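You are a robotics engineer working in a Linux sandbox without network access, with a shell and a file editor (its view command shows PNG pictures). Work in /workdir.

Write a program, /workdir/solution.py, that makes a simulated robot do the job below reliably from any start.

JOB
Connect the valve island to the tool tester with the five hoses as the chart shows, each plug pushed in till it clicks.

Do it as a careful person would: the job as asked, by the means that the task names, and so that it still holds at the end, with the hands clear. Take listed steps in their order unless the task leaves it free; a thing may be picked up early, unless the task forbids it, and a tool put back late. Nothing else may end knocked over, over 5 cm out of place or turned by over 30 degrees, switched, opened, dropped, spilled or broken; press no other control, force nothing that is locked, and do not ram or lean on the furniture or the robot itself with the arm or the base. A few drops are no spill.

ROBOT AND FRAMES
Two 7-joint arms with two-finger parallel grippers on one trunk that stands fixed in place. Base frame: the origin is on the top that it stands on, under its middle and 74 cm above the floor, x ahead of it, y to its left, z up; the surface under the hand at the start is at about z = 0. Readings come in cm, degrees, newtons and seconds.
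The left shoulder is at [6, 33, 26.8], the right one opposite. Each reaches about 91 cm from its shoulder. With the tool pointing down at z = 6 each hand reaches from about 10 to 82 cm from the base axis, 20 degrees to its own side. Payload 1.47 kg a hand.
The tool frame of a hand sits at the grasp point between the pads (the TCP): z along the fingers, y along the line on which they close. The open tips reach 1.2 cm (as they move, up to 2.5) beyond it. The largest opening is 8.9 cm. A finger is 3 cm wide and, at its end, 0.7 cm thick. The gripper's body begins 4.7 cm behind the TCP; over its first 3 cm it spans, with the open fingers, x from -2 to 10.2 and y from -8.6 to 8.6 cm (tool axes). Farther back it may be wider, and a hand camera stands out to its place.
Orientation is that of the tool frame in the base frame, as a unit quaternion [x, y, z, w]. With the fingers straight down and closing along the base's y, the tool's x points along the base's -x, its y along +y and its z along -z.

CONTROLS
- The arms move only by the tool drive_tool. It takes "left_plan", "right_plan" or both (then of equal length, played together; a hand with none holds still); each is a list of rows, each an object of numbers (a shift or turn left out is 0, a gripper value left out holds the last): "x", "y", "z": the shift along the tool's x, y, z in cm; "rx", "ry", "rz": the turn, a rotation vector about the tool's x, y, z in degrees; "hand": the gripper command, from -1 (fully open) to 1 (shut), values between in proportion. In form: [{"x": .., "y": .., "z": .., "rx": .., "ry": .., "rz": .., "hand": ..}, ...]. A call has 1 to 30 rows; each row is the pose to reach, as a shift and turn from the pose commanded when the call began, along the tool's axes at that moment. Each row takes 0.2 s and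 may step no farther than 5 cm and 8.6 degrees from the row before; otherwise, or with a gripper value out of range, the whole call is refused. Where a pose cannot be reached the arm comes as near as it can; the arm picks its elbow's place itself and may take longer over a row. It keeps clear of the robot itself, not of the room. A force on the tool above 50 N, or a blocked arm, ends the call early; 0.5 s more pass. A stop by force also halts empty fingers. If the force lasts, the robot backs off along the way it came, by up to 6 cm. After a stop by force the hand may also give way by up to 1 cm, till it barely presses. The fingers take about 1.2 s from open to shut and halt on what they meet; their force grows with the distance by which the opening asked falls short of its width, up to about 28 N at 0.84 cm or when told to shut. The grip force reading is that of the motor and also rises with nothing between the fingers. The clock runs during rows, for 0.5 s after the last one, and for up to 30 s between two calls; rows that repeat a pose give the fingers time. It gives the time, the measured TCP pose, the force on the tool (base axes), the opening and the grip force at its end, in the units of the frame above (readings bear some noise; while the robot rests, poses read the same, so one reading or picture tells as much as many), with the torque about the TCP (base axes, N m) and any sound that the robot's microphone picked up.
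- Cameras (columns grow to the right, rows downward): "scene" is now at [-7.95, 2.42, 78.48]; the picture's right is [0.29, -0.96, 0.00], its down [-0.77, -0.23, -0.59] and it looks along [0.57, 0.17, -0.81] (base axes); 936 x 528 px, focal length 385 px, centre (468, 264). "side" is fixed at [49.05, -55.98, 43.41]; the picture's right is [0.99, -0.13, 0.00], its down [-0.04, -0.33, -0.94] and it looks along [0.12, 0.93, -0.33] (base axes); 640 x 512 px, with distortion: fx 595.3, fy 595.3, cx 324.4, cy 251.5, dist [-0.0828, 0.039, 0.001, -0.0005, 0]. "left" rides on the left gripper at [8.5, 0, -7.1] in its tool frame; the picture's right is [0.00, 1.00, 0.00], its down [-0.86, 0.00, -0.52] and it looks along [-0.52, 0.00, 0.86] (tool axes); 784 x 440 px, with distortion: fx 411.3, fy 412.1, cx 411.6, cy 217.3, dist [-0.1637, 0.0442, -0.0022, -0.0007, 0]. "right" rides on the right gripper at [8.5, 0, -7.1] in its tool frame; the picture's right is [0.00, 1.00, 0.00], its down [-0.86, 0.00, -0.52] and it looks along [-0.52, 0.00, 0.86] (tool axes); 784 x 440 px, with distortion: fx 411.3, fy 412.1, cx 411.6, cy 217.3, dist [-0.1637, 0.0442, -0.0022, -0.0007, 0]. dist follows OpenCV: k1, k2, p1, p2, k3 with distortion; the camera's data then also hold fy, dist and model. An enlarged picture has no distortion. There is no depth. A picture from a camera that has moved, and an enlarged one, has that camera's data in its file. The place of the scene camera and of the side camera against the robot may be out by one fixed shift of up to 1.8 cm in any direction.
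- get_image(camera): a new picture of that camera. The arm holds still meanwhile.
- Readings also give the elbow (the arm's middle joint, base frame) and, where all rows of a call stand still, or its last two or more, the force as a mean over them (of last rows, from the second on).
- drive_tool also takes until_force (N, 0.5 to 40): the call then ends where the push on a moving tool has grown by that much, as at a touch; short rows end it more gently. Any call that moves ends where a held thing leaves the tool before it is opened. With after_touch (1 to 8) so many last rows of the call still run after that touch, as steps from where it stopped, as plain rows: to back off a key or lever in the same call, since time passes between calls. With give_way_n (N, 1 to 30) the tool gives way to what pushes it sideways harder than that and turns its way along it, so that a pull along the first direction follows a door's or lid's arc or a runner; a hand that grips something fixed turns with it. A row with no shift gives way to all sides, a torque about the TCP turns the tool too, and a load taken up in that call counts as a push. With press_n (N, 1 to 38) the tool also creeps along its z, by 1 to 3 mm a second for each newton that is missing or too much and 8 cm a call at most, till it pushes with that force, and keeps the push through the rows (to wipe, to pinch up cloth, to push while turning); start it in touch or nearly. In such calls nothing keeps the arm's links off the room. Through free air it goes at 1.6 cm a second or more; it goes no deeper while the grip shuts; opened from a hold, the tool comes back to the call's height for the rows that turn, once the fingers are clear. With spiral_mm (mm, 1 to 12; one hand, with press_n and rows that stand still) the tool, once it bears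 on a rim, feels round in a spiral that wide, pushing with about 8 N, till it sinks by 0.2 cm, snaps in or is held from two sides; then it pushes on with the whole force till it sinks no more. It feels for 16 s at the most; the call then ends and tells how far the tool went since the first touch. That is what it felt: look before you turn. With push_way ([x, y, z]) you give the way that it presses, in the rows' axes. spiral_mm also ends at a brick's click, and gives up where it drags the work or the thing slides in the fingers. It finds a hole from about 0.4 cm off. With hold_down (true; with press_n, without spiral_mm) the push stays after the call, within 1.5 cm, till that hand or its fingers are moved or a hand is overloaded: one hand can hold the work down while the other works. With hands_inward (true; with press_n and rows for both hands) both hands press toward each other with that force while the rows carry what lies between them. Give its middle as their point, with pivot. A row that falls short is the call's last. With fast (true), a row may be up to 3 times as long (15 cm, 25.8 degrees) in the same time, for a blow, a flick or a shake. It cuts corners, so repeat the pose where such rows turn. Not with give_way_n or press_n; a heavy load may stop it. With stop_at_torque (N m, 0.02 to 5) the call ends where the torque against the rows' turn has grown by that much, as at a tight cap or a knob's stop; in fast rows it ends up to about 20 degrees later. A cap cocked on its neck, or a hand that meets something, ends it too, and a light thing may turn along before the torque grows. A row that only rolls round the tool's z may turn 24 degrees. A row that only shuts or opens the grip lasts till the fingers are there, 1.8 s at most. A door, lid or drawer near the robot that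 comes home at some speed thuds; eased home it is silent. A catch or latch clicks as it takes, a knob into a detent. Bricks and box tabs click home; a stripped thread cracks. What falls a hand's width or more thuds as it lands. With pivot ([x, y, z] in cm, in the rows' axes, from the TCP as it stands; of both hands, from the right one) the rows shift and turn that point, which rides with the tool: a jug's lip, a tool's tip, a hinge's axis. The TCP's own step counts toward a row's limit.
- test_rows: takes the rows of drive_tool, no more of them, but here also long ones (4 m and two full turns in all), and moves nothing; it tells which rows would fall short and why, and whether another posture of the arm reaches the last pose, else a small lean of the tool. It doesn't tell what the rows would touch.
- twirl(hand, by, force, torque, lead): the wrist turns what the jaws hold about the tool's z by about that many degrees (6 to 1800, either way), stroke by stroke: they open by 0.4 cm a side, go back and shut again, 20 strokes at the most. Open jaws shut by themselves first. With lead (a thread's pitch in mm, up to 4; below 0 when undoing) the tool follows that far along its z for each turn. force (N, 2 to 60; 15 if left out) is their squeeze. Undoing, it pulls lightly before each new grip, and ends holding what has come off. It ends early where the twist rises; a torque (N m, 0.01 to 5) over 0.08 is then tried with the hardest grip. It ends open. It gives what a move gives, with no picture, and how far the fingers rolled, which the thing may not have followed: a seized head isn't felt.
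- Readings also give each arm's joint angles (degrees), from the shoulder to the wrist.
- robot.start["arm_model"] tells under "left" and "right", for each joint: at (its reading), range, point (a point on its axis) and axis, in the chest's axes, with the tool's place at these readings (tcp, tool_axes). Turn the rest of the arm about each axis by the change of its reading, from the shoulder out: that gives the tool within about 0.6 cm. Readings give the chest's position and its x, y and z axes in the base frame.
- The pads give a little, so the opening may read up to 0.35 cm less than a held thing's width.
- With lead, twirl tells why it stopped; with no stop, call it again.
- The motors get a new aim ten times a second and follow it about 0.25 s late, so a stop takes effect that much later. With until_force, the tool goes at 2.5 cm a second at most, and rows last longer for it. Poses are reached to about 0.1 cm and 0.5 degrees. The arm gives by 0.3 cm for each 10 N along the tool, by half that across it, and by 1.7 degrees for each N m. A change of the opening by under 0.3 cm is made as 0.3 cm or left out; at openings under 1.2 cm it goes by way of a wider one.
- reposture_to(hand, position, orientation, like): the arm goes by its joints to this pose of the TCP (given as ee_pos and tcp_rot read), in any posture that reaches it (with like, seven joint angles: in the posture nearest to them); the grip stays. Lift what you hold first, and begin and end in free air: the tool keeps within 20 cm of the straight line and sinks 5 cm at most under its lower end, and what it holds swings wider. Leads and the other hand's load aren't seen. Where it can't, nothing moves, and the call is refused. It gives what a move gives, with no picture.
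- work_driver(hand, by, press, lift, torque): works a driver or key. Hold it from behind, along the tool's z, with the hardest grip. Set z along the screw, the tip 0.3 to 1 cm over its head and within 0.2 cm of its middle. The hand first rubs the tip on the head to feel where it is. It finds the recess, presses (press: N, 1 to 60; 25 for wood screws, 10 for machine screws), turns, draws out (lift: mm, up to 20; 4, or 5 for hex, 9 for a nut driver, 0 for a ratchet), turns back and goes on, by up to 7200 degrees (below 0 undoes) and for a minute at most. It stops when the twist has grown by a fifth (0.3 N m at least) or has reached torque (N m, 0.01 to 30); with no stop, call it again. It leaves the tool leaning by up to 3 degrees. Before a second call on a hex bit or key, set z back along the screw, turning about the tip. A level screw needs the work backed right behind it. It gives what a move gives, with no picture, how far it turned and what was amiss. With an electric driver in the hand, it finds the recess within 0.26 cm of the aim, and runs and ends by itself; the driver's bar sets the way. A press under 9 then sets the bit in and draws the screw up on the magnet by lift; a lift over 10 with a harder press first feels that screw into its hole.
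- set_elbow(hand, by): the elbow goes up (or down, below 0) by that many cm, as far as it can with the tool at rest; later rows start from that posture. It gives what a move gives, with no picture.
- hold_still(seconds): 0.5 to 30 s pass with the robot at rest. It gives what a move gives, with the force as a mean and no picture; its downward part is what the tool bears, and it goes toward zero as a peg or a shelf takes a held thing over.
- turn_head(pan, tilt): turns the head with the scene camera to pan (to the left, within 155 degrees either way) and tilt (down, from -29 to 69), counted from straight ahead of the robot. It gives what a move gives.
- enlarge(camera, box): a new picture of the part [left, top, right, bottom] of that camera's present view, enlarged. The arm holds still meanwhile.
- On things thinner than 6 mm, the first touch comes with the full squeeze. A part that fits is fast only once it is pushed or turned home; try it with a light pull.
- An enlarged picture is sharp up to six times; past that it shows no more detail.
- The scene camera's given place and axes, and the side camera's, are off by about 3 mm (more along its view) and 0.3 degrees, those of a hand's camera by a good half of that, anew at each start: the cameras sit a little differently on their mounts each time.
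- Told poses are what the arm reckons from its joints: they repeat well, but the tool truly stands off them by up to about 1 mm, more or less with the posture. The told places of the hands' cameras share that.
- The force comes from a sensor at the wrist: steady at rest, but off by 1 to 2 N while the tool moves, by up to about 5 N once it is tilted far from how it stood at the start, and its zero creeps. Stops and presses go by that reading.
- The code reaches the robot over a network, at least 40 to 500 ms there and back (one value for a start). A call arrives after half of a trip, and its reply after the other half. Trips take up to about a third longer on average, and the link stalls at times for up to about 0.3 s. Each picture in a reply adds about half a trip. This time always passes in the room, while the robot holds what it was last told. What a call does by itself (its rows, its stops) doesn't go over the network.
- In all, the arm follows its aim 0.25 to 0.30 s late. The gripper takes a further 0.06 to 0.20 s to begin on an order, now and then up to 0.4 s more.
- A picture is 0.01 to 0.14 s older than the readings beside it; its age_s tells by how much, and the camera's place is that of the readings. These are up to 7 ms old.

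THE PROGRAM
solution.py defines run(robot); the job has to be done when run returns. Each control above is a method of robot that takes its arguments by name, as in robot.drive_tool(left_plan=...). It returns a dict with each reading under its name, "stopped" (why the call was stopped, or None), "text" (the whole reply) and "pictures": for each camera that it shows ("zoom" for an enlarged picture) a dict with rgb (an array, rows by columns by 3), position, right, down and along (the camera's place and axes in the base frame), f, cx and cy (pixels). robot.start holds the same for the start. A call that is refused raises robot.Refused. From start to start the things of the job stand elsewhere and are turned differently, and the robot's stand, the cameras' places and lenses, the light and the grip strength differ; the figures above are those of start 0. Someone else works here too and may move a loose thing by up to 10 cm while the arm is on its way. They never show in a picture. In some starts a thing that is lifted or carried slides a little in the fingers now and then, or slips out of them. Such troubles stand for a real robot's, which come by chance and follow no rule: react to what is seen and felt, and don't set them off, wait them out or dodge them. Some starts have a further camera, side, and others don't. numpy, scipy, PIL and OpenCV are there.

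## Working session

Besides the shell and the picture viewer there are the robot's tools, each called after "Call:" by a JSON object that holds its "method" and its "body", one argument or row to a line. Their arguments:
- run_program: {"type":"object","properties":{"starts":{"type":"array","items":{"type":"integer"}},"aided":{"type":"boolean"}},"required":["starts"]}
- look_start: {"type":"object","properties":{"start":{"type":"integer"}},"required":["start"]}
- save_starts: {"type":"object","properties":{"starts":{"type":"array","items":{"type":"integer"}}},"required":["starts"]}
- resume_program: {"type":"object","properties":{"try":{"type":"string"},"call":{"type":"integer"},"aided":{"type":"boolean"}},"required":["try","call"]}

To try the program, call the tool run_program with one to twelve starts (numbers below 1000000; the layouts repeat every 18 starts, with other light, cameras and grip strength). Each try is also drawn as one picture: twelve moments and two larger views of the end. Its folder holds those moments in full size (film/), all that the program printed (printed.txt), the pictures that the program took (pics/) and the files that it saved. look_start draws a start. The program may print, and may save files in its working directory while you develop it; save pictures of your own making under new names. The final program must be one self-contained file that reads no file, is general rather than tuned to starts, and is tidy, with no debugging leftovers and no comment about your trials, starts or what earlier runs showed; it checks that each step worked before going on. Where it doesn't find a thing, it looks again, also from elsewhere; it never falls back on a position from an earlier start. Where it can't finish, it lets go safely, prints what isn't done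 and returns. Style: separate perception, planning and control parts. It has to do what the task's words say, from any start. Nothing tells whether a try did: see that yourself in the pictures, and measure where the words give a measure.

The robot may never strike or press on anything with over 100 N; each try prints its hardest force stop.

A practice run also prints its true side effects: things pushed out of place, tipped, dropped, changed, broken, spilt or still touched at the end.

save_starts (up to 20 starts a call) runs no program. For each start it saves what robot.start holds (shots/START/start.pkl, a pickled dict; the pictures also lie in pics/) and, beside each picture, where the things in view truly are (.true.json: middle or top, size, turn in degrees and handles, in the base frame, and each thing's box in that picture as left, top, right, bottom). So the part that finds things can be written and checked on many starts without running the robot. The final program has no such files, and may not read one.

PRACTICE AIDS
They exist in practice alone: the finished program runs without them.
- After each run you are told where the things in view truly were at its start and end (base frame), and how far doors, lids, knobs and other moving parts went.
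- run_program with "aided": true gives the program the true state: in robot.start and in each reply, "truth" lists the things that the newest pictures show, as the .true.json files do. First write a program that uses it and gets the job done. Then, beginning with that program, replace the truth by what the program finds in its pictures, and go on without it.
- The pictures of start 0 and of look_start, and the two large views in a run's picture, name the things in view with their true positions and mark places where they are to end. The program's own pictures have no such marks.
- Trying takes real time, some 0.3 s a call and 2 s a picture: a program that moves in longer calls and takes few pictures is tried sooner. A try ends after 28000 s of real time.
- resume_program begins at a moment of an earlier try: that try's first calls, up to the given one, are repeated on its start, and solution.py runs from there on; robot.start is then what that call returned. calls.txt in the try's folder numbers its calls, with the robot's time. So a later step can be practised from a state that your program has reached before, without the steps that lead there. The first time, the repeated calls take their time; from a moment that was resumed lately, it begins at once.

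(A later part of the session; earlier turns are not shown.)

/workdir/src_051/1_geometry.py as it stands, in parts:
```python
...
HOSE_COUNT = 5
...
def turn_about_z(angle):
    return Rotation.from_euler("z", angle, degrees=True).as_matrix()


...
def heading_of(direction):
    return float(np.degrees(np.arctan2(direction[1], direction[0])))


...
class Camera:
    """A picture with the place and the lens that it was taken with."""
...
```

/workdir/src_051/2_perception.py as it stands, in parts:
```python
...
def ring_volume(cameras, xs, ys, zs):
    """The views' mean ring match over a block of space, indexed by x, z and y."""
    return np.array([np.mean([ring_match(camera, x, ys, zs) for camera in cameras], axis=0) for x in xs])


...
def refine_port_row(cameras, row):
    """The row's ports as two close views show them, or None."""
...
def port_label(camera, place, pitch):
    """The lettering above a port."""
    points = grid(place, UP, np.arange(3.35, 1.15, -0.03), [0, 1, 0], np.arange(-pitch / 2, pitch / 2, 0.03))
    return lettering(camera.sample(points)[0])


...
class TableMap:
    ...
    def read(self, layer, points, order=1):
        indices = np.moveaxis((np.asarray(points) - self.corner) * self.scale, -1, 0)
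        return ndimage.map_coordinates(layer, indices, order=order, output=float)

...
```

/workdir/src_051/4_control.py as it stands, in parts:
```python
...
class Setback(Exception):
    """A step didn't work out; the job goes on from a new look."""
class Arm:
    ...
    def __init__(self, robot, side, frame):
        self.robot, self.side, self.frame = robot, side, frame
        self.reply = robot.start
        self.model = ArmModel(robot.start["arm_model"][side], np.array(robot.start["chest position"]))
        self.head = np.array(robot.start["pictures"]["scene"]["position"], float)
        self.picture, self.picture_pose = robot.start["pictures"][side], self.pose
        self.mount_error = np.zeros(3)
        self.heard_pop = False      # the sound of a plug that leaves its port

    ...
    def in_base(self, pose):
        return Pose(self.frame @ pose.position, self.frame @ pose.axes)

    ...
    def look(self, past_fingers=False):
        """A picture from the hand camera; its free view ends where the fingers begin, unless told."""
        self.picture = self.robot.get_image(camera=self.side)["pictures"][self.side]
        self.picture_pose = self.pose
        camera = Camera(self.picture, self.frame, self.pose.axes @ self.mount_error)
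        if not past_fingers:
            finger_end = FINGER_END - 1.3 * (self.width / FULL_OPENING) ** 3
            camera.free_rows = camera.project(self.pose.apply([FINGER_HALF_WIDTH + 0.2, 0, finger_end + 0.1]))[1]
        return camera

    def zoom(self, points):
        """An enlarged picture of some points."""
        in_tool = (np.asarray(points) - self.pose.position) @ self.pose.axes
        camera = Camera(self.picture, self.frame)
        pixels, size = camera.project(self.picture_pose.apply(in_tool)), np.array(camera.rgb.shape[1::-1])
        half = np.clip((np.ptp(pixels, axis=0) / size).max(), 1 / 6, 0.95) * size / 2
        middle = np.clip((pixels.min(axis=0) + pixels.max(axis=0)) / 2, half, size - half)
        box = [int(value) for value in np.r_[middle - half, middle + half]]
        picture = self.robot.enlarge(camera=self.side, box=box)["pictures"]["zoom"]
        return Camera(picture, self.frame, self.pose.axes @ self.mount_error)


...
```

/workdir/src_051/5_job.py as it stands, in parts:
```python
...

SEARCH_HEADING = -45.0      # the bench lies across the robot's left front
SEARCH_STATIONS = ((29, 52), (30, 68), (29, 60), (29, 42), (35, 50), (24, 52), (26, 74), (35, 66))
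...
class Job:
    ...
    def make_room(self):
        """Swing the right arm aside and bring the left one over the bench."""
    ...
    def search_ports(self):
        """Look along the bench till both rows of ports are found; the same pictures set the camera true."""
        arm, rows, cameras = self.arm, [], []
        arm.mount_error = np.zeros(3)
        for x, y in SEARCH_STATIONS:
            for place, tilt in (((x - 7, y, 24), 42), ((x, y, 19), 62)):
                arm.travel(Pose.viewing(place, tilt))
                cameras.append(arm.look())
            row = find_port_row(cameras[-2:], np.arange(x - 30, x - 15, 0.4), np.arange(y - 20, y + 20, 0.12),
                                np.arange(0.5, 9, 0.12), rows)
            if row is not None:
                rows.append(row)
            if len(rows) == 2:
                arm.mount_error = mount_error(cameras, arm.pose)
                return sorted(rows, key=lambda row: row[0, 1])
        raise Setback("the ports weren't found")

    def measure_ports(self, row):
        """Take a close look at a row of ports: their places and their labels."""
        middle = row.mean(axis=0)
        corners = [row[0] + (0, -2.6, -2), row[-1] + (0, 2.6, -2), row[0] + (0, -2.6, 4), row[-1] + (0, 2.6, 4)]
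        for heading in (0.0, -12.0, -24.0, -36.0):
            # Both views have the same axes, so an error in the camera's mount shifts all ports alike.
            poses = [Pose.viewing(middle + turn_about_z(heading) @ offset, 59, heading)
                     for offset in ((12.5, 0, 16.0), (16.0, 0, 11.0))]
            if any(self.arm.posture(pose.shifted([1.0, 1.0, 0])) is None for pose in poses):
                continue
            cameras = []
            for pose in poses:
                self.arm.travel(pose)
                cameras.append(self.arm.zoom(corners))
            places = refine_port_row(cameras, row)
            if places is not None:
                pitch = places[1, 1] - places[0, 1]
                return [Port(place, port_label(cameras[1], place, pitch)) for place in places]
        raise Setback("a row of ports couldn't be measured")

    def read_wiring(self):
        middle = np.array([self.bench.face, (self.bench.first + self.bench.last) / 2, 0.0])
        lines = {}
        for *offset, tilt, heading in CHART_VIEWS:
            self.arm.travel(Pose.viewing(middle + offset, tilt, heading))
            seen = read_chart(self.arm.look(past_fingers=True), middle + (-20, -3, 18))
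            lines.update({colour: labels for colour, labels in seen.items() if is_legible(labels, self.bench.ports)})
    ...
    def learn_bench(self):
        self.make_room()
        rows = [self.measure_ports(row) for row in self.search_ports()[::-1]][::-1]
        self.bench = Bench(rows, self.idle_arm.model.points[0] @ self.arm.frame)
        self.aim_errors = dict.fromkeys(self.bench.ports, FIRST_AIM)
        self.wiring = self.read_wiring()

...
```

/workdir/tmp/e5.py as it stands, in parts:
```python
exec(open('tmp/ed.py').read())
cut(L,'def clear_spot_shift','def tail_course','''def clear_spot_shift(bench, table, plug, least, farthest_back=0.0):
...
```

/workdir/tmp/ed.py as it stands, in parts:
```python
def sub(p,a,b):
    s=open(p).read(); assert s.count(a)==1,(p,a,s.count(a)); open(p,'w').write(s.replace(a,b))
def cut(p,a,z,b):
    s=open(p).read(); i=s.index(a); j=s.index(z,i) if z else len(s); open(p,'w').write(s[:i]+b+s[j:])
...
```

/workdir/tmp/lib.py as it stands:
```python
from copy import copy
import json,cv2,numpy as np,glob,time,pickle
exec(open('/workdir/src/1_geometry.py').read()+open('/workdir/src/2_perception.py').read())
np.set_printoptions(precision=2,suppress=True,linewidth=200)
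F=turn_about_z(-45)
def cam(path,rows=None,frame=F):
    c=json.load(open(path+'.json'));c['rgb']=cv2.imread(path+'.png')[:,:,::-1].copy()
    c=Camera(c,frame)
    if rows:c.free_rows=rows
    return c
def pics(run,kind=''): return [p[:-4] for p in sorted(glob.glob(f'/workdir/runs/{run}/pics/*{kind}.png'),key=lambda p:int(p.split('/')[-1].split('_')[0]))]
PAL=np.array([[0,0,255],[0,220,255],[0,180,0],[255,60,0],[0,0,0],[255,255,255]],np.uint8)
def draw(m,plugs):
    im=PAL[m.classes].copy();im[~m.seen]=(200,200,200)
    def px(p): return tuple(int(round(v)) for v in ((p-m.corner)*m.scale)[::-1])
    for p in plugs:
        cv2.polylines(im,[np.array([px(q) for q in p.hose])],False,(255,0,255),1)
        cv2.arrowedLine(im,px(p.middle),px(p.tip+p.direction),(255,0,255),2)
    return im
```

```bash
cd /workdir; cat src/1_geometry.py; sed -n '1,/^class Bench/p' src/2_perception.py
```

```text
"""Connect the valve island to the tool tester with five hoses, as the chart shows.

The left arm does the work and its hand camera does the looking. It finds the ports and reads
their labels and the chart, draws the hoses aside into lanes, so that no finished loop comes to
lie on a loose hose, and then pushes each hose's plugs into their ports till they click.

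Lengths are in cm, angles in degrees and forces in newtons. Places are given in the bench frame:
the base frame turned about z, so that x points out of the ports and y along their row.
"""
from collections import Counter
from contextlib import suppress
from copy import copy
from dataclasses import dataclass, field, replace
from itertools import chain

import cv2
import numpy as np
from scipy import ndimage
from scipy.optimize import linear_sum_assignment
from scipy.spatial.transform import Rotation

# The parts.
HOSE_COUNT = 5
HOSE_LENGTH = 47.0          # between the middles of its plugs
HOSE_WIDTH = 0.6
NIPPLE_LENGTH = 1.3
NIPPLE_WIDTH = 0.7
BODY_LENGTH = 2.7
BODY_WIDTH = 1.44
RING_RADII = (0.73, 1.0)    # the steel ring round a port
RING_HEIGHT = 0.3
HOLE_RADIUS = 0.37

# The hand.
FULL_OPENING = 8.9
FINGER_END = 2.5            # how far nearly shut fingers reach beyond the TCP
FINGER_HALF_WIDTH = 1.5
FINGER_THICKNESS = 0.7
CAMERA_PLACE = np.array([8.5, 0.0, -7.1])
CAMERA_TILT = 31.1

UP = np.array([0.0, 0.0, 1.0])


# ----------------------------------------------------------------------------------------------
# Geometry
# ----------------------------------------------------------------------------------------------

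def turn_about_z(angle):
    return Rotation.from_euler("z", angle, degrees=True).as_matrix()


def direction_of(heading):
    return np.array([np.cos(np.radians(heading)), np.sin(np.radians(heading))])


def heading_of(direction):
    return float(np.degrees(np.arctan2(direction[1], direction[0])))


def wrapped(angle):
    return (angle + 180.0) % 360.0 - 180.0


def tool_axes(heading, lean=0.0, roll=0.0):
    """Fingers down with the camera toward heading; the wrist leans that way and rolls about it."""
    turn = Rotation.from_euler("ZXY", [heading, roll, lean], degrees=True)
    return turn.as_matrix() @ np.diag([1.0, -1.0, -1.0])


@dataclass
class Pose:
    position: np.ndarray
    axes: np.ndarray

    @classmethod
    def placing(cls, tool_point, place, axes):
        """The pose with these axes that brings a point of the tool to a place."""
        return cls(np.asarray(place, float) - axes @ tool_point, axes)

    @classmethod
    def viewing(cls, place, tilt, heading=0.0):
        """The pose that has the hand camera at a place, looking tilt off the vertical."""
        return cls.placing(CAMERA_PLACE, place, tool_axes(heading, tilt - CAMERA_TILT))

    def shifted(self, shift):
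        return Pose(self.position + shift, self.axes)

    def backed(self, distance):
        """The pose drawn back along the fingers."""
        return self.shifted(-distance * self.axes[:, 2])

    def apply(self, tool_points):
        return self.position + np.asarray(tool_points) @ self.axes.T


def waypoints(start, poses, step, turn_step):
    """Poses at most a step and a turn apart, on straight lines from a start through some poses."""
    path = []
    for last, pose in zip([start, *poses], poses):
        shift = pose.position - last.position
        turn = Rotation.from_matrix(pose.axes @ last.axes.T).as_rotvec()
        count = int(np.ceil(max(np.linalg.norm(shift) / step, np.degrees(np.linalg.norm(turn)) / turn_step, 1)))
        path += [Pose(last.position + shift * part, Rotation.from_rotvec(turn * part).as_matrix() @ last.axes)
                 for part in np.arange(1, count + 1) / count]
    return path


class Camera:
    """A picture with the place and the lens that it was taken with."""

    def __init__(self, picture, frame, shift=0.0):
        self.rgb = np.asarray(picture["rgb"], np.float32)
        self.position = np.asarray(picture["position"], float) @ frame + shift
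        self.axes = np.array([picture["right"], picture["down"], picture["along"]], float) @ frame
        self.focal = np.array([picture["f"], picture.get("fy", picture["f"])], float)
        self.centre = np.array([picture["cx"], picture["cy"]], float)
        self.lens = np.asarray(picture.get("dist", np.zeros(5)), float)
        self.free_rows = self.rgb.shape[0]

    def project(self, points):
        """The pixels of points; those far outside the view come out negative."""
        local = (np.asarray(points) - self.position) @ self.axes.T
        depth = np.maximum(local[..., 2], 1e-3)
        x, y = local[..., 0] / depth, local[..., 1] / depth
        outside = x * x + y * y > 2.5
        x, y = np.where(outside, 0.0, x), np.where(outside, 0.0, y)
        r2 = x * x + y * y
        k1, k2, p1, p2, k3 = self.lens
        radial = 1 + r2 * (k1 + r2 * (k2 + r2 * k3))
        bent = np.stack([x * radial + 2 * p1 * x * y + p2 * (r2 + 2 * x * x),
                         y * radial + 2 * p2 * x * y + p1 * (r2 + 2 * y * y)], axis=-1)
        return np.where(outside[..., None], -100.0, bent * self.focal + self.centre)

    def sample(self, points):
        """The colours seen at a grid of points, and which of the points are in free view."""
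        pixels = self.project(points).astype(np.float32)
        colours = cv2.remap(self.rgb, pixels, None, cv2.INTER_LINEAR, borderMode=cv2.BORDER_REPLICATE)
        limits = (self.rgb.shape[1] - 1, self.free_rows - 1)
        return colours, np.all((pixels >= 0) & (pixels <= limits), axis=-1)


def grid(origin, row_axis, rows, column_axis, columns):
    """Points on a plane, as an array of rows by columns by 3."""
    return (np.asarray(origin, float) + np.multiply.outer(rows, row_axis)[:, None]
            + np.multiply.outer(columns, column_axis)[None])


class ArmModel:
    """The kinematics of one arm, in the base frame."""

    def __init__(self, model, chest):
        self.home = np.array(model["at"], float)
        self.limits = np.array(model["range"], float)
        self.points = np.array(model["point"], float) + chest
        self.axes = np.array(model["axis"], float)
        self.axes /= np.linalg.norm(self.axes, axis=1, keepdims=True)
        self.tool = Pose(np.array(model["tcp"], float) + chest,
                         Rotation.from_matrix(np.array(model["tool_axes"]).T).as_matrix())

    def chain(self, joints):
        """The joints' points and axes, and the tool's pose."""
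        turns = Rotation.from_rotvec(self.axes * np.radians(joints - self.home)[:, None]).as_matrix()
        rotation, shift, points, axes = np.eye(3), np.zeros(3), [], []
        for point, axis, turn in zip(self.points, self.axes, turns):
            points.append(rotation @ point + shift)
            axes.append(rotation @ axis)
            shift = shift + rotation @ (point - turn @ point)
            rotation = rotation @ turn
        tool = Pose(rotation @ self.tool.position + shift, rotation @ self.tool.axes)
        return np.array(points), np.array(axes), tool

    def swivel(self, joints):
        """How far the elbow is swung to the right about the line from shoulder to wrist."""
        shoulder, elbow, wrist = self.chain(joints)[0][[1, 3, 5]]
        line = (wrist - shoulder) / np.linalg.norm(wrist - shoulder)
        top = UP - line * line[2]
        return np.degrees(np.arctan2((elbow - shoulder) @ np.cross(line, top), (elbow - shoulder) @ top))

    def solve(self, pose, swivel, joints):
        """The joint angles near the given ones that reach a pose with that swivel, or None."""
        joints = np.array(joints, float)
        for _ in range(60):
            points, axes, tool = self.chain(joints)
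            present = self.swivel(joints)
            error = np.r_[pose.position - tool.position,
                          30 * Rotation.from_matrix(pose.axes @ tool.axes.T).as_rotvec(),
                          20 * np.radians(wrapped(swivel - present))]
            if np.abs(error).max() < 0.05:
                return wrapped(joints)
            jacobian = np.zeros((7, 7))
            jacobian[:3] = np.cross(axes, tool.position - points).T
            jacobian[3:6] = 30 * axes.T
            for joint in range(4):
                jacobian[6, joint] = 2000 * (self.swivel(joints + 0.01 * np.eye(7)[joint]) - present)
            step = np.degrees(np.linalg.solve(jacobian.T @ jacobian + np.eye(7), jacobian.T @ error))
            joints += step * min(1.0, 15 / np.abs(step).max())
        return None


# ----------------------------------------------------------------------------------------------
# Perception: colours
# ----------------------------------------------------------------------------------------------

COLOURS = ("red", "yellow", "green", "blue", "black")
HUES = np.array([0.0, 52.0, 138.0, 220.0])
BRASS = COLOURS.index("yellow")
BLACK = COLOURS.index("black")
PLAIN = -1
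OVEREXPOSED = 250
GLARE = 1.15                # how much brighter than it shows a wholly overexposed ground is taken to be


def disc(diameter):
    size = int(round(diameter)) // 2 * 2 + 1
    return cv2.getStructuringElement(cv2.MORPH_ELLIPSE, (size, size))


def opened(mask, diameter):
    return cv2.morphologyEx(mask.astype(np.uint8), cv2.MORPH_OPEN, disc(diameter)) > 0


def closed(mask, diameter):
    return cv2.morphologyEx(mask.astype(np.uint8), cv2.MORPH_CLOSE, disc(diameter)) > 0


def white_of(colours):
    """The colour of the pale ground among some colours; if it is overexposed, its dimmer parts tell the tint."""
    colours = colours.reshape(-1, 3) + 1.0
    darkest = colours.min(axis=1)
    level = np.percentile(darkest, 92)
    white = np.median(colours[darkest >= 0.8 * level], axis=0)
    dimmer = colours[(darkest >= 0.68 * level) & (colours.max(axis=1) < OVEREXPOSED)]
    if white.max() < OVEREXPOSED or len(dimmer) < 200:
        return white
    tint = np.median(dimmer, axis=0)
    return tint * (white / tint).max()


def balanced(colours, white, seen, reach):
    """Colours relative to the ground's white, and how bright the ground is within reach of each pixel.

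    An overexposed channel is left out of that level, and is then taken to be nearly as bright as the ground.
    """
    clipped, relative = colours > OVEREXPOSED, colours / white
    glare = GLARE * relative.max(axis=-1, keepdims=True)
    darkest = cv2.GaussianBlur(np.where(clipped, glare, relative), (0, 0), 0.7).min(axis=-1) * seen
    level = cv2.blur(cv2.morphologyEx(darkest.astype(np.float32), cv2.MORPH_CLOSE, disc(reach)), (5, 5))
    relative = np.where(clipped, np.maximum(relative, 0.9 * level[..., None]), relative)
    return cv2.GaussianBlur(relative, (0, 0), 0.7), np.maximum(level, 0.3)


def classify(relative, level=1.0):
    """Each pixel's index in COLOURS, or PLAIN, from its colour relative to the ground's white."""
    hue, saturation, value = cv2.split(cv2.cvtColor(relative.astype(np.float32), cv2.COLOR_RGB2HSV))
    vivid = (saturation > 0.42) & (saturation * value > 0.17 * level)
    nearest = np.abs(wrapped(hue[..., None] - HUES)).argmin(axis=-1)
    # A shadow on the table is warmer in tint than the table, and black plastic is cooler.
    tint = np.log((relative[..., 2] + 0.02) / (relative[..., 0] + 0.02))
    limit = 0.53 + 2.3 * np.clip(np.minimum(tint, 0.24 - tint), -0.09, 0.08)
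    return np.where(vivid, nearest, np.where(value < limit * level, BLACK, PLAIN))


# ----------------------------------------------------------------------------------------------
# Perception: the camera's mount
# ----------------------------------------------------------------------------------------------

# The outline of a wide open finger as the hand camera sees it: each edge's ends and its outward way.
FINGER_OUTLINE = (((1.47, 4.65, 1.15), (1.47, 5.03, 1.15), (0, 0, 1)),
                  ((1.17, 4.5, 1.15), (-1.07, 4.5, 1.15), (0, 0, 1)),
                  ((-1.47, 4.5, 0.75), (-1.47, 4.5, -0.85), (-1, 0, 0)),
                  ((1.47, 5.28, 0.85), (1.47, 5.28, -0.05), (0, 1, 0)))


def mount_error(cameras, hand):
    """How far the hand camera sits off its told place, in tool axes, from where the open fingers show.

    The fingers are what stays dark in all the pictures; hand is the pose for the last of them.
    """
    camera = copy(cameras[-1])
    camera.rgb = np.max([other.rgb for other in cameras], axis=0)
    points = np.vstack([np.linspace(start, end, 8) for start, end, _ in FINGER_OUTLINE])
    outward = np.repeat([way for _, _, way in FINGER_OUTLINE], 8, axis=0)
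    points, outward = (np.vstack([part, part * (1, -1, 1)]) for part in (points, outward))
    error = np.zeros(3)
    for reach, depth in ((0.72, 0.14), (0.12, 0.06)):
        steps = np.linspace(-reach, reach, 15)
        errors = error + np.stack(np.meshgrid(steps, steps, steps), axis=-1).reshape(-1, 1, 3)
        outside, inside = (camera.sample(hand.apply(points + side * outward - errors))[0] for side in (depth, -depth))
        contrast = (outside - inside).mean(axis=(1, 2))
        error = errors[contrast.argmax(), 0]
    return error if contrast.max() > 40 else np.zeros(3)


# ----------------------------------------------------------------------------------------------
# Perception: the ports and their labels
# ----------------------------------------------------------------------------------------------

@dataclass(eq=False)
class Port:
    place: np.ndarray           # the middle of its hole, on the box's face
    label: tuple = None


def ring_match(camera, x, ys, zs):
    """How much each point of an upright plane looks like the middle of a port (rows are z)."""
    step = ys[1] - ys[0]
    colours, seen = camera.sample(grid([x, 0, 0], UP, zs, [0, 1, 0], ys))
    brightness = np.log(colours.min(axis=-1) + 12.0)
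    sight = camera.position - (x, ys.mean(), zs.mean())
    parallax = -RING_HEIGHT * sight[1:] / sight[0]
    half = int(1.45 / step)
    dz, dy = np.mgrid[-half:half + 1, -half:half + 1] * step
    radius = np.hypot(dy - parallax[0], dz - parallax[1])
    pattern = ((radius > RING_RADII[0]) & (radius < RING_RADII[1])) - 1.0 * (np.hypot(dy, dz) < HOLE_RADIUS)
    pattern = ndimage.gaussian_filter(pattern, 0.06 / step).astype(np.float32)
    padded = cv2.copyMakeBorder(brightness, half, half, half, half, cv2.BORDER_REPLICATE)
    return np.where(seen, cv2.matchTemplate(padded, pattern, cv2.TM_CCOEFF_NORMED), 0.0)


def ring_volume(cameras, xs, ys, zs):
    """The views' mean ring match over a block of space, indexed by x, z and y."""
    return np.array([np.mean([ring_match(camera, x, ys, zs) for camera in cameras], axis=0) for x in xs])


def find_port_row(cameras, xs, ys, zs, known):
    """The best row of evenly spaced rings beside the known rows, or None."""
    volume = ndimage.maximum_filter(ring_volume(cameras, xs, ys, zs), (1, 2, 2))
    for row in known:
        volume[..., (ys > row[0, 1] - 2.5) & (ys < row[-1, 1] + 2.5)] = 0.0
    best_score, best_row = 0.34, None
    for pitch in np.arange(2.8, 4.6, 0.04):
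        shifts = np.round(np.arange(HOSE_COUNT) * pitch / (ys[1] - ys[0])).astype(int)
        rings = np.array([volume[..., shift:shift + len(ys) - shifts[-1]] for shift in shifts])
        score = (rings.min(axis=0) + rings.mean(axis=0)) / 2
        i, k, j = np.unravel_index(score.argmax(), score.shape)
        if score[i, k, j] > best_score and rings[:, i, k, j].min() > 0.27:
            best_score, best_row = score[i, k, j], np.array([[xs[i], ys[j + shift], zs[k]] for shift in shifts])
    return best_row


def refine_port_row(cameras, row):
    """The row's ports as two close views show them, or None."""
    places = []
    for x, y, z in row:
        xs = x + np.arange(-1.2, 1.21, 0.1)
        ys, zs = y + np.arange(-2.4, 2.41, 0.05), z + np.arange(-2.7, 2.71, 0.05)
        volume = ring_volume(cameras, xs, ys, zs)
        if volume.max() < 0.35:
            return None
        i, k, j = ndimage.center_of_mass(np.maximum(volume - 0.9 * volume.max(), 0))
        places.append([xs[0] + 0.1 * i, ys[0] + 0.05 * j, zs[0] + 0.05 * k])
    places, order = np.array(places), np.arange(len(row))
    slope, start = np.polyfit(order, places, 1)
    line = start + np.outer(order, slope)
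    line[:, 2] = places[:, 2].mean()
    return line if np.abs(line - places).max() < 0.4 else None


def lettering(patch):
    """The pale lettering on a dark patch: its picture at a fixed size, and its width by height."""
    grey = cv2.normalize(cv2.GaussianBlur(patch.min(axis=-1), (0, 0), 0.8), None, 0, 255, cv2.NORM_MINMAX)
    _, ink = cv2.threshold(grey.astype(np.uint8), 0, 1, cv2.THRESH_OTSU)
    _, marks, stats, _ = cv2.connectedComponentsWithStats(ink)
    heights = stats[1:, cv2.CC_STAT_HEIGHT]
    if len(heights) == 0:
        return np.zeros((20, 60)), 1.0
    letters = np.isin(marks, 1 + np.flatnonzero(heights > 0.6 * heights.max()))
    left, top, width, height = cv2.boundingRect(letters.astype(np.uint8))
    picture = cv2.resize(grey[top:top + height, left:left + width], (60, 20), interpolation=cv2.INTER_AREA)
    picture = ndimage.gaussian_filter(picture, 1.0)
    picture -= picture.mean()
    return picture / (np.linalg.norm(picture) + 1e-6), width / height


def port_label(camera, place, pitch):
    """The lettering above a port."""
    points = grid(place, UP, np.arange(3.35, 1.15, -0.03), [0, 1, 0], np.arange(-pitch / 2, pitch / 2, 0.03))
    return lettering(camera.sample(points)[0])


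def label_likeness(one, other):
    return float((one[0] * other[0]).sum() - 0.3 * abs(np.log(one[1] / other[1])))


def plug_gap(camera, port, colour, white):
    """How far a plug of that colour stands off its seat in a port, or None if there is none."""
    step = 0.05
    xs = np.arange(0.0, 5.2, step)
    points = grid(port.place + 0.4 * UP, [1, 0, 0], xs, [0, 1, 0], np.arange(-0.55, 0.56, step))
    colours = cv2.GaussianBlur(camera.sample(points)[0], (0, 0), 1.0)
    share = (classify(colours / white, 0.9) == colour).mean(axis=1)
    ends = np.flatnonzero((xs > BODY_LENGTH - 0.6) & (xs < BODY_LENGTH + 1.6))
    scores = [share[end - 30:end].mean() - share[end:end + 14].mean() for end in ends]
    return xs[ends[np.argmax(scores)]] - BODY_LENGTH if max(scores) > 0.35 else None


# ----------------------------------------------------------------------------------------------
# Perception: the chart
# ----------------------------------------------------------------------------------------------

def box_corners(mask):
    """The corners of a roughly upright box: top left, top right, bottom right, bottom left."""
    picks = [np.argmin(columns + rows), np.argmax(columns - rows),
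             np.argmax(columns + rows), np.argmin(columns - rows)]
    return np.float32([[columns[pick], rows[pick]] for pick in picks])


def is_box(mask):
    corners = box_corners(mask)
    width, height = np.linalg.norm(corners[[1, 3]] - corners[0], axis=1)
    return 0.9 * height < width < 4 * height and 0.82 < cv2.contourArea(corners) / mask.sum() < 1.1


def chart_label(colours, mask):
    """The lettering in one of the chart's boxes."""
    corners = box_corners(mask)
    height = 80
    width = int(height * np.linalg.norm(corners[1] - corners[0]) / np.linalg.norm(corners[3] - corners[0]))
    upright = np.float32([[0, 0], [width, 0], [width, height], [0, height]])
    patch = cv2.warpPerspective(colours, cv2.getPerspectiveTransform(corners, upright), (width, height))
    return lettering(patch[4:-4, 4:-4])


def read_chart(camera, middle):
    """The chart's lines near a place, by colour: each joins two lettered boxes."""
    scale = 12.0
    points = grid(middle, [-0.45, 0, 0.89], np.arange(24, -24, -1 / scale), [0, 1, 0], np.arange(-36, 36, 1 / scale))
    colours, seen = camera.sample(points)
    relative, paper = balanced(colours, white_of(colours[seen]), True, 5.5 * scale)
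    darkest = relative.min(axis=-1)
    ink = (darkest < 0.76 * paper) & (darkest < 0.45 * paper + 0.55 * cv2.erode(darkest, disc(0.8 * scale)))
    gaps, _ = ndimage.label(~ink)
    ink |= (np.bincount(gaps.ravel()) < 9 * scale ** 2)[gaps]
    thick = cv2.morphologyEx(ink.astype(np.uint8), cv2.MORPH_OPEN, np.ones((21, 21), np.uint8)) > 0
    boxes, _ = ndimage.label(thick)
    classes, lines = classify(relative, paper), {}
    for colour in range(len(COLOURS)):
        bars, _ = ndimage.label(opened((classes == colour) & ink & ~thick, 0.4 * scale))
        for number, (_, columns) in enumerate(ndimage.find_objects(bars), 1):
            if columns.stop - columns.start < 8 * scale:
                continue
            near = cv2.dilate((bars == number).astype(np.uint8), np.ones((1, 17), np.uint8)) > 0
            ends = [boxes == box for box in np.unique(boxes[near & thick])]
            if len(ends) == 2 and all(seen[end].all() and is_box(end) for end in ends):
                lines[colour] = [chart_label(colours, end) for end in ends]
    return lines


def is_legible(labels, ports):
    return all(max(label_likeness(label, port.label) for port in ports) > 0.5 for label in labels)


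def match_chart(lines, ports):
    """For each colour its two ports, the one with the greater y first; None if a label is unclear."""
    ends = [(colour, label) for colour, labels in lines.items() for label in labels]
    likeness = np.array([[label_likeness(label, port.label) for port in ports] for _, label in ends])
    rows, columns = linear_sum_assignment(-likeness)
    if likeness[rows, columns].min() < 0.4:
        return None
    wiring = {}
    for row, column in zip(rows, columns):
        wiring.setdefault(ends[row][0], []).append(ports[column])
    return {colour: sorted(pair, key=lambda port: -port.place[1]) for colour, pair in wiring.items()}


# ----------------------------------------------------------------------------------------------
# Perception: the table, the hoses and their plugs
# ----------------------------------------------------------------------------------------------

class Bench:
```

```bash
cd /workdir; python3 - <<'E'
exec(open('tmp/ed.py').read())
sub(G,'''    def project(self, points):
        """The pixels of points;''','''    def turned(self, turn):
        """The same camera, given in a frame that is turned so."""
        camera = copy(self)
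        camera.position, camera.axes = self.position @ turn, self.axes @ turn
        return camera

    def project(self, points):
        """The pixels of points;''')
cut(P,'def find_port_row(','def refine_port_row(','''def square_ring_row(cameras, known):
    """The best row of evenly spaced rings that runs along y beside the known rows: its score and its places."""
    x, y, _ = cameras[-1].position
    xs, ys, zs = np.arange(x - 30, x - 15, 0.4), np.arange(y - 20, y + 20, 0.12), np.arange(0.5, 9, 0.12)
    volume = ndimage.maximum_filter(ring_volume(cameras, xs, ys, zs), (1, 2, 2))
    for row in known:
        volume[..., (ys > row[0, 1] - 2.5) & (ys < row[-1, 1] + 2.5)] = 0.0
    best_score, best_row = 0.0, None
    for pitch in np.arange(2.8, 4.6, 0.04):
        shifts = np.round(np.arange(HOSE_COUNT) * pitch / (ys[1] - ys[0])).astype(int)
        rings = np.array([volume[..., shift:shift + len(ys) - shifts[-1]] for shift in shifts])
        score = (rings.min(axis=0) + rings.mean(axis=0)) / 2
        i, k, j = np.unravel_index(score.argmax(), score.shape)
        if score[i, k, j] > best_score and rings[:, i, k, j].min() > 0.27:
            best_score, best_row = score[i, k, j], np.array([[xs[i], ys[j + shift], zs[k]] for shift in shifts])
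    return best_score, best_row


def find_port_row(cameras, known):
    """The best row of ports in view beside the known rows, at whatever slant it runs, or None."""
    best_score, best_row = 0.34, None
    for turn in map(turn_about_z, ROW_SLANTS):
        score, row = square_ring_row([camera.turned(turn) for camera in cameras], [row @ turn for row in known])
        if score > best_score:
            best_score, best_row = score, row @ turn.T
    return best_row


''')
sub(P,'''@dataclass(eq=False)
class Port:''','''ROW_SLANTS = np.arange(-20.0, 20.1, 4.0)


@dataclass(eq=False)
class Port:''')
E
sed -n '/^def square_ring_row/,/^def lettering/p' src/2_perception.py | head -60; cat src/9_dev.py | grep -n "find_port_row\|refine\|measure_ports\|search_ports"; ls runs/051_start305262/pics | grep png | sort -n | head -14 | tr '\n' ' '; head -30 runs/051_start305262/log.txt | cut -c1-140
```

```text
def square_ring_row(cameras, known):
    """The best row of evenly spaced rings that runs along y beside the known rows: its score and its places."""
    x, y, _ = cameras[-1].position
    xs, ys, zs = np.arange(x - 30, x - 15, 0.4), np.arange(y - 20, y + 20, 0.12), np.arange(0.5, 9, 0.12)
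    volume = ndimage.maximum_filter(ring_volume(cameras, xs, ys, zs), (1, 2, 2))
    for row in known:
        volume[..., (ys > row[0, 1] - 2.5) & (ys < row[-1, 1] + 2.5)] = 0.0
    best_score, best_row = 0.0, None
    for pitch in np.arange(2.8, 4.6, 0.04):
        shifts = np.round(np.arange(HOSE_COUNT) * pitch / (ys[1] - ys[0])).astype(int)
        rings = np.array([volume[..., shift:shift + len(ys) - shifts[-1]] for shift in shifts])
        score = (rings.min(axis=0) + rings.mean(axis=0)) / 2
        i, k, j = np.unravel_index(score.argmax(), score.shape)
        if score[i, k, j] > best_score and rings[:, i, k, j].min() > 0.27:
            best_score, best_row = score[i, k, j], np.array([[xs[i], ys[j + shift], zs[k]] for shift in shifts])
    return best_score, best_row


def find_port_row(cameras, known):
    """The best row of ports in view beside the known rows, at whatever slant it runs, or None."""
    best_score, best_row = 0.34, None
    for turn in map(turn_about_z, ROW_SLANTS):
        score, row = square_ring_row([camera.turned(turn) for camera in cameras], [row @ turn for row in known])
        if score > best_score:
            best_score, best_row = score, row @ turn.T
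    return best_row


def refine_port_row(cameras, row):
    """The row's ports as two close views show them, or None."""
    places = []
    for x, y, z in row:
        xs = x + np.arange(-1.2, 1.21, 0.1)
        ys, zs = y + np.arange(-2.4, 2.41, 0.05), z + np.arange(-2.7, 2.71, 0.05)
        volume = ring_volume(cameras, xs, ys, zs)
        if volume.max() < 0.35:
            return None
        i, k, j = ndimage.center_of_mass(np.maximum(volume - 0.9 * volume.max(), 0))
        places.append([xs[0] + 0.1 * i, ys[0] + 0.05 * j, zs[0] + 0.05 * k])
    places, order = np.array(places), np.arange(len(row))
    slope, start = np.polyfit(order, places, 1)
    line = start + np.outer(order, slope)
    line[:, 2] = places[:, 2].mean()
    return line if np.abs(line - places).max() < 0.4 else None


def lettering(patch):
44:_wrap(globals(), 'find_port_row', lambda r, *a: LOG('   row', None if r is None else r[[0, 4]].ravel()))
45:_wrap(globals(), 'refine_port_row', lambda r, *a: LOG('   fine', None if r is None else r[[0, 4]].ravel()))
000_left.png 000_right.png 000_scene.png 000_side.png 010_left.png 012_left.png 014_left.png 017_left.png 019_zoom.png 021_zoom.png 023_zoom.png 026_zoom.png 028_left.png 032_left.png 1 2.0 make_room<learn_bench<advance p [-1.8  56.22 34.36] h-135 F [ 0.07  0.21 -0.2 ] w 8.88 q [-50, -32, 26, 123, 13, 85, 151]
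2 3.8 make_room<learn_bench<advance p [-1.77 56.21 34.37] h-135 F [-0.07  0.07 -0.1 ] w 8.88 q [-50, -32, 26, 123, 13, 85, 151]
3 5.6 make_room<learn_bench<advance p [-1.77 56.2  34.37] h-135 F [-0.    0.14  0.1 ] w 8.88 q [-50, -32, 26, 123, 13, 85, 151]
4 8.2 make_room<learn_bench<advance p [-1.8  56.21 34.36] h-135 F [0. 0. 0.] w 8.88 q [-50, -32, 26, 123, 13, 85, 151]
5 9.6 follow<rise<make_room p [-1.82 56.21 46.01] h-135 F [0.  0.  0.1] w 8.88 q [-51, -25, 25, 99, 10, 103, 154]
6 14.5 travel<make_room<learn_bench p [20.   49.94 44.01] h-0 F [ 0.07 -0.07  0.3 ] w 8.88 q [86, 39, -111, 80, 39, 110, -59]
7 16.1 travel<search_ports<learn_bench p [12.25 51.97 18.63] h-0 F [-0.21 -0.21  0.2 ] w 8.88 q [94, 55, -102, 123, 43, 83, -73]
8 get_image look<search_ports<learn_bench<advance
9 17.5 travel<search_ports<learn_bench p [18.05 52.01 17.26] h-0 F [-0.28 -0.14  0.2 ] w 8.88 q [77, 56, -82, 97, 30, 95, -59]
10 get_image look<search_ports<learn_bench<advance
   row [ 7.   43.4   4.34  7.   57.68  4.34]
11 19.1 travel<search_ports<learn_bench p [13.29 67.97 18.63] h0 F [-0.21  0.35  0.3 ] w 8.88 q [57, 54, -86, 98, 44, 84, -80]
12 get_image look<search_ports<learn_bench<advance
13 20.6 travel<search_ports<learn_bench p [19.05 68.01 17.27] h0 F [-0.28 -0.    0.3 ] w 8.88 q [43, 63, -72, 67, 30, 99, -64]
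14 get_image look<search_ports<learn_bench<advance
   row [ 6.8  66.48  4.22  6.8  80.76  4.22]
## mount [ 0.12 -0.02 -0.36]
15 22.2 travel<measure_ports<learn_bench p [ 8.43 73.6  17.87] h-0 F [-0.07  0.07  0.4 ] w 8.88 q [43, 58, -77, 85, 29, 87, -77]
16 enlarge zoom<measure_ports<learn_bench<advance
17 23.2 travel<measure_ports<learn_bench p [11.89 73.62 12.91] h-0 F [-0.14 -0.    0.1 ] w 8.88 q [41, 62, -71, 80, 31, 85, -73]
18 enlarge zoom<measure_ports<learn_bench<advance
   fine [ 6.75 66.31  4.2   6.68 80.74  4.2 ]
19 25.5 travel<measure_ports<learn_bench p [ 8.69 50.47 18.02] h-0 F [-0.07 -0.07 -0.1 ] w 8.88 q [94, 55, -97, 121, 30, 88, -68]
20 enlarge zoom<measure_ports<learn_bench<advance
21 26.5 travel<measure_ports<learn_bench p [12.2  50.58 13.  ] h-0 F [-0.71  0.14  0.2 ] w 8.88 q [88, 57, -87, 117, 34, 84, -64]
22 enlarge zoom<measure_ports<learn_bench<advance
   fine [ 6.77 43.31  4.24  6.79 57.73  4.24]
23 28.3 travel<read_wiring<learn_bench p [ 9.86 53.97 35.82] h-10 F [-0.64 -0.07  0.1 ] w 8.88 q [84, 46, -99, 92, 8, 107, -76]
24 get_image look<read_wiring<learn_bench<advance
   chart [0, 1, 2, 3, 4]
```

```bash
cd /workdir; cat > tmp/t62.py <<'E'
import glob,re,numpy as np
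a=[];b=[]
for f in sorted(glob.glob('runs/0[2-5]*/log.txt')):
    r=[np.array(list(map(float,m.split()))) for m in re.findall(r'fine \[([^\]]*)\]',open(f).read())]
    if len(r)!=2 or len(r[0])!=6: continue
    d=sum(x[3:]-x[:3] for x in r); a.append(np.degrees(np.arctan2(-d[0],d[1])))
    d=(r[0][:3]+r[0][3:]-r[1][:3]-r[1][3:]); b.append(np.degrees(np.arctan2(-d[0],d[1])))
for v in (a,b): print(len(v),np.mean(v).round(2),np.std(v).round(2),np.abs(v).max().round(2))
E
python3 tmp/t62.py
cat > tmp/t63.py <<'E'
import sys
exec(open('/workdir/tmp/lib.py').read())
runs=sorted(glob.glob('/workdir/runs/05[01]*')+glob.glob('/workdir/runs/03[2356]*'))[int(sys.argv[1])::2]
for n,run in enumerate(runs):
    r=run.split('/')[-1]
    prior=(-45,-45,-33,-58,-45,-51,-38)[n%7]
    fr=turn_about_z(prior)
    fs=[p for p in pics(r,'left') if 0<int(p.split('/')[-1].split('_')[0])]
    first_zoom=int(pics(r,'zoom')[0].split('/')[-1].split('_')[0])
    fs=[p for p in fs if int(p.split('/')[-1].split('_')[0])<first_zoom]
    rows=[];t=time.time();out=[]
    for i in range(0,len(fs),2):
        row=find_port_row([cam(p,rows=273,frame=fr) for p in fs[i:i+2]],rows)
        if row is not None:
            rows.append(row); w=row@fr.T@F; out.append((np.round(w[2],1).tolist(),round(heading_of(w[-1]-w[0])-90)))
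        else: out.append(None)
    print(r,prior,out,'%.1fs'%(time.time()-t))
E
(python3 tmp/t63.py 0 > tmp/o0.txt & python3 tmp/t63.py 1 > tmp/o1.txt; wait); cat tmp/o0.txt tmp/o1.txt
```

```text
76 -0.11 0.18 0.56
76 0.08 0.26 1.17
032_start108 -45 [([6.9, 50.7, 4.3], 0), ([6.8, 73.8, 4.2], 0)] 8.6s
032_start117 -45 [([7.0, 50.6, 4.2], 0), ([6.8, 73.7, 4.1], 0)] 8.9s
032_start154 -33 [([6.6, 50.4, 4.2], 0), ([6.8, 73.2, 4.5], 0)] 8.3s
033_start113 -58 [([6.9, 50.5, 4.1], -1), ([6.9, 73.7, 4.1], -1)] 8.2s
033_start123 -45 [([6.6, 50.5, 4.1], 0), ([6.7, 73.6, 4.2], 0)] 7.8s
033_start132 -51 [([6.8, 50.4, 4.5], -2), ([6.9, 73.4, 4.3], -2)] 8.5s
033_start143 -38 [([6.9, 50.5, 4.3], -1), ([6.9, 73.5, 4.3], -1)] 8.6s
035_start101 -45 [([6.6, 50.5, 4.0], 0), ([6.8, 73.8, 4.2], 0)] 8.8s
035_start103 -45 [([6.6, 50.6, 4.1], 0), ([6.8, 73.6, 4.5], 0)] 9.0s
035_start105 -33 [([7.0, 50.5, 4.5], 0), ([6.8, 73.6, 4.2], 0)] 8.7s
035_start107 -58 [([7.0, 50.7, 4.1], -1), ([6.9, 73.9, 4.1], -1)] 9.0s
035_start110 -45 [([6.6, 45.6, 4.1], 0), ([6.8, 68.6, 4.3], 0)] 8.9s
035_start114 -51 [([7.0, 50.6, 4.2], -2), ([6.9, 73.6, 4.2], -2)] 8.8s
036_start108806 -38 [([7.0, 50.4, 4.5], -1), ([6.9, 73.3, 4.5], -1)] 8.2s
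036_start265143 -45 [([6.6, 50.7, 4.1], 0), ([6.9, 73.6, 4.3], 0)] 9.0s
036_start651836 -45 [([6.6, 45.5, 4.1], 0), ([6.8, 68.5, 4.3], 0)] 8.4s
036_start689541 -33 [([6.6, 50.4, 4.3], 0), ([6.8, 73.3, 4.6], 0)] 8.2s
036_start741947 -58 [([6.5, 50.7, 4.0], -1), ([6.5, 74.0, 4.1], -1)] 8.3s
036_start74780 -45 [([7.0, 50.8, 4.3], 0), ([6.8, 73.8, 4.2], 0)] 8.4s
050_start118492 -51 [([6.7, 55.2, 4.1], -2), ([6.7, 78.3, 4.1], -2)] 8.1s
050_start331989 -38 [([6.9, 50.4, 4.3], -1), ([6.8, 73.4, 4.3], -1)] 8.5s
050_start407347 -45 [([6.6, 55.4, 4.3], 0), ([6.8, 78.2, 4.5], 0)] 8.3s
050_start576175 -45 [([6.6, 50.7, 4.0], 0), ([6.8, 73.7, 4.2], 0)] 8.6s
050_start653229 -33 [([7.0, 50.5, 4.5], 0), ([6.8, 73.6, 4.3], 0)] 8.5s
050_start834963 -58 [([7.0, 50.6, 4.3], -1), ([6.9, 73.5, 4.5], -1)] 8.5s
051_start209022 -45 [([6.9, 50.5, 4.5], 0), ([6.8, 73.6, 4.3], 0)] 8.3s
051_start305262 -51 [([7.0, 50.7, 4.5], 2), ([7.0, 73.5, 4.5], 2)] 8.1s
051_start319802 -38 [([7.0, 50.7, 4.5], -1), ([6.8, 73.8, 4.3], -1)] 8.0s
051_start564907 -45 [([7.0, 50.6, 4.2], 0), ([6.8, 73.6, 4.0], 0)] 8.0s
051_start664779 -45 [([6.6, 50.4, 4.2], 0), ([6.8, 73.5, 4.3], 0)] 7.6s
051_start669558 -33 [([6.7, 50.6, 4.0], 0), ([6.8, 73.5, 4.2], 0)] 7.9s
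032_start112 -45 [([6.6, 50.5, 3.9], 0), ([6.8, 73.8, 4.0], 0)] 8.1s
032_start122 -45 [([6.7, 50.6, 4.3], 0), ([6.8, 73.5, 4.5], 0)] 8.6s
032_start156 -33 [([6.6, 50.7, 4.1], 0), ([6.8, 73.7, 4.5], 0)] 8.1s
033_start115 -58 [([6.6, 55.5, 4.5], -1), ([6.6, 78.6, 4.5], -1)] 8.2s
033_start129 -45 [([6.6, 50.6, 4.1], 0), ([6.8, 73.6, 4.3], 0)] 8.0s
033_start135 -51 [([7.0, 50.5, 4.5], -2), ([7.0, 73.5, 4.5], -2)] 8.2s
033_start152 -38 [([7.0, 50.5, 4.5], -1), ([7.0, 73.6, 4.6], -1)] 8.6s
035_start102 -45 [([6.6, 50.5, 4.2], 0), ([6.8, 73.4, 4.5], 0)] 9.1s
035_start104 -45 [([6.9, 50.6, 4.3], 0), ([6.8, 73.7, 4.2], 0)] 8.9s
035_start106 -33 [([6.6, 55.8, 4.5], 0), ([6.8, 78.6, 4.7], 0)] 8.8s
035_start109 -58 [([6.6, 50.7, 3.9], -1), ([6.8, 73.7, 4.1], -1)] 8.9s
035_start111 -45 [([6.5, 50.7, 4.3], 0), ([6.4, 73.8, 4.2], 0)] 8.7s
035_start121 -51 [([7.0, 50.8, 4.7], 2), ([7.0, 73.8, 4.7], 2)] 8.6s
036_start147845 -38 [([7.0, 50.5, 4.3], -1), ([6.8, 73.5, 4.2], -1)] 8.4s
036_start502587 -45 [([6.6, 50.5, 4.2], 0), ([6.8, 73.6, 4.3], 0)] 8.4s
036_start668832 -45 [([7.0, 50.7, 4.1], 0), ([6.8, 73.7, 4.0], 0)] 9.0s
036_start71530 -33 [([6.6, 55.7, 4.3], 0), ([6.9, 78.6, 4.5], 0)] 9.4s
036_start745717 -58 [([6.6, 50.6, 4.6], -1), ([6.5, 73.5, 4.5], -1)] 8.8s
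036_start977191 -45 [([7.0, 55.4, 4.1], 0), ([7.2, 78.3, 4.3], 0)] 8.5s
050_start304041 -51 [([6.7, 50.7, 4.3], 2), ([7.0, 73.5, 4.6], -2)] 8.3s
050_start392387 -38 [([7.0, 50.7, 4.3], -1), ([6.9, 73.5, 4.2], -1)] 8.4s
050_start447511 -45 [([6.6, 50.7, 4.2], 0), ([6.8, 73.9, 4.5], 0)] 8.3s
050_start604911 -45 [([7.0, 50.5, 4.1], 0), ([7.1, 73.5, 4.2], 0)] 8.1s
050_start769916 -33 [([6.6, 45.5, 4.1], 0), ([6.8, 68.8, 4.3], 0)] 8.4s
050_start922664 -58 [([6.5, 45.5, 4.1], -1), ([6.8, 68.6, 4.3], -1)] 8.6s
051_start290963 -45 [([6.7, 50.4, 4.2], 0), ([6.8, 73.7, 4.5], 0)] 8.3s
051_start308294 -51 [([6.9, 50.4, 4.1], -2), ([6.9, 73.5, 4.2], -2)] 8.4s
051_start486773 -38 [([6.6, 50.6, 4.1], -1), ([6.9, 73.5, 4.3], -1)] 7.9s
051_start610417 -45 [([7.1, 50.7, 4.2], 0), ([6.9, 73.9, 4.0], 0)] 7.9s
051_start669496 -45 [([6.6, 50.7, 4.3], 0), ([6.8, 73.6, 4.6], 0)] 7.9s
051_start986752 -33 [([7.0, 50.7, 4.2], 0), ([7.2, 73.8, 4.3], 0)] 8.1s
```

```bash
cd /workdir; python3 - <<'E'
exec(open('tmp/ed.py').read())
sub(P,'''def lettering(patch):''','''def squaring_turn(rows):
    """The turn of the frame that makes some rows of ports run along its y."""
    return turn_about_z(heading_of(sum(row[-1] - row[0] for row in rows)) - 90.0)


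def lettering(patch):''')
sub(C,'''self.picture, self.picture_pose = robot.start["pictures"][side], self.pose''','''self.picture, self.picture_pose = robot.start["pictures"][side], self.in_base(self.pose)''')
sub(C,'''        self.picture_pose = self.pose
''','''        self.picture_pose = self.in_base(self.pose)
''')
sub(C,'''        camera = Camera(self.picture, self.frame)
        pixels''','''        camera = Camera(self.picture, np.eye(3))
        pixels''')
sub(J,'''SEARCH_HEADING = -45.0      # the bench lies across the robot's left front''','''SEARCH_HEADING = -45.0      # the frame's turn till the ports are found: the search runs across the left front''')
sub(J,'''            row = find_port_row(cameras[-2:], np.arange(x - 30, x - 15, 0.4), np.arange(y - 20, y + 20, 0.12),
                                np.arange(0.5, 9, 0.12), rows)
''','''            row = find_port_row(cameras[-2:], rows)
''')
sub(J,'''                pitch = places[1, 1] - places[0, 1]
                return [Port(place, port_label(cameras[1], place, pitch)) for place in places]
        raise Setback("a row of ports couldn't be measured")
''','''                pitch = places[1, 1] - places[0, 1]
                return places, [port_label(cameras[1], place, pitch) for place in places]
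        raise Setback("a row of ports couldn't be measured")

    def square_up(self, rows):
        """Turn the bench frame square to the rows of ports; tells their places in the turned frame."""
        turn = squaring_turn(rows)
        self.arm.frame = self.arm.frame @ turn
        return [row @ turn for row in rows]
''')
sub(J,'''        self.make_room()
        rows = [self.measure_ports(row) for row in self.search_ports()[::-1]][::-1]
''','''        self.arm.frame = turn_about_z(SEARCH_HEADING)
        self.make_room()
        near_row, far_row = self.square_up(self.search_ports())
        far_row, far_labels = self.measure_ports(far_row)
        near_row, near_labels = self.measure_ports(near_row)
        near_row, far_row = self.square_up([near_row, far_row])
        rows = [list(map(Port, near_row, near_labels)), list(map(Port, far_row, far_labels))]
''')
E
cat >> /dev/null; sed -n 36,74p src/9_dev.py; grep -n "def __init__" -A6 src/4_control.py | head -12; awk 'length>120' src/[1-5]*.py
```

```text
    def g(*a, **k):
        r = f(*a, **k); show(r, *a); return r
    if isinstance(owner, dict): owner[name] = g
    else: setattr(owner, name, g)
_PAL = np.array([[0,0,255],[0,220,255],[0,180,0],[255,60,0],[0,0,0],[255,255,255]], np.uint8)
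def _show_plugs(r, m, colour, *a):
    LOG('   plugs', COLOURS[colour], [(p.middle.round(2).tolist(), round(heading_of(p.direction)), len(p.hose), round(p.covered, 1)) for p in r])
_wrap(TableMap, 'plugs', _show_plugs)
_wrap(globals(), 'find_port_row', lambda r, *a: LOG('   row', None if r is None else r[[0, 4]].ravel()))
_wrap(globals(), 'refine_port_row', lambda r, *a: LOG('   fine', None if r is None else r[[0, 4]].ravel()))
_wrap(globals(), 'read_chart', lambda r, *a: LOG('   chart', list(r)))
_wrap(globals(), 'match_chart', lambda r, l, ports: LOG('   wiring', r and {COLOURS[c]: [ports.index(p) for p in v] for c, v in r.items()}))
_wrap(globals(), 'held_tip', lambda r, *a: LOG('   held tip', r))
def _pre(owner, name, show):
    f = owner[name] if isinstance(owner, dict) else getattr(owner, name)
    def g(*a, **k):
        show(*a); return f(*a, **k)
    if isinstance(owner, dict): owner[name] = g
    else: setattr(owner, name, g)
_pre(Job, 'take', lambda j, g: LOG('## take', COLOURS[g.plug.colour], g.spot, 'r%.1f h%.0f' % (g.reach, g.heading), 'roll%.0f' % g.roll if g.roll else '', 'HOIST' if g.hoisted else ''))
_wrap(Job, 'look_again', lambda g, j, g0: LOG('   again', g.spot - g0.spot, 'dh %.1f' % (g.heading - g0.heading)))
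_pre(Job, 'connect', lambda j, t, g, p, *a: LOG('   port', j.bench.ports.index(p), p.place))
_wrap(Job, 'connect', lambda r, j, *a: LOG('   aim', j.aim_errors[a[2]]))
_pre(Job, 'see_slide', lambda j, t: LOG('   tip', t))
_wrap(globals(), 'push_home', lambda r, a, t, h: LOG('   pushed', bool(r[0]), '%.2f' % r[1], a.pose.apply(t) - h))
_wrap(globals(), 'plan_lanes', lambda r, *a: LOG('   lanes', {COLOURS[c]: round(float(v), 1) for c, v in r.items()}))
_init = Setback.__init__
def _sb(self, *a): _init(self, *a); LOG('   SETBACK', *a)
Setback.__init__ = _sb
_run = run
def run(robot):
    try: _run(_Spy(robot))
    except Exception:
        import traceback; LOG(traceback.format_exc()); print('CRASH', traceback.format_exc()[-150:])
_wrap(globals(), 'table_edges', lambda r, *a: LOG('   edges', r))
_pre(Job, 'shift', lambda j, g: LOG('## shift', np.array(g.shift), g.turn))
_wrap(Job, 'inspect', lambda r, *a: LOG('## gaps', [round(float(v), 2) for v in r.values()]))
_pre(Job, 'reseat', lambda j, p, g: LOG('## reseat', j.bench.ports.index(p), g))
_wrap(globals(), 'mount_error', lambda r, *a: LOG('## mount', r))
15:    def __init__(self, robot, side, frame):
16-        self.robot, self.side, self.frame = robot, side, frame
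17-        self.reply = robot.start
18-        self.model = ArmModel(robot.start["arm_model"][side], np.array(robot.start["chest position"]))
19-        self.head = np.array(robot.start["pictures"]["scene"]["position"], float)
20-        self.picture, self.picture_pose = robot.start["pictures"][side], self.in_base(self.pose)
21-        self.mount_error = np.zeros(3)
```

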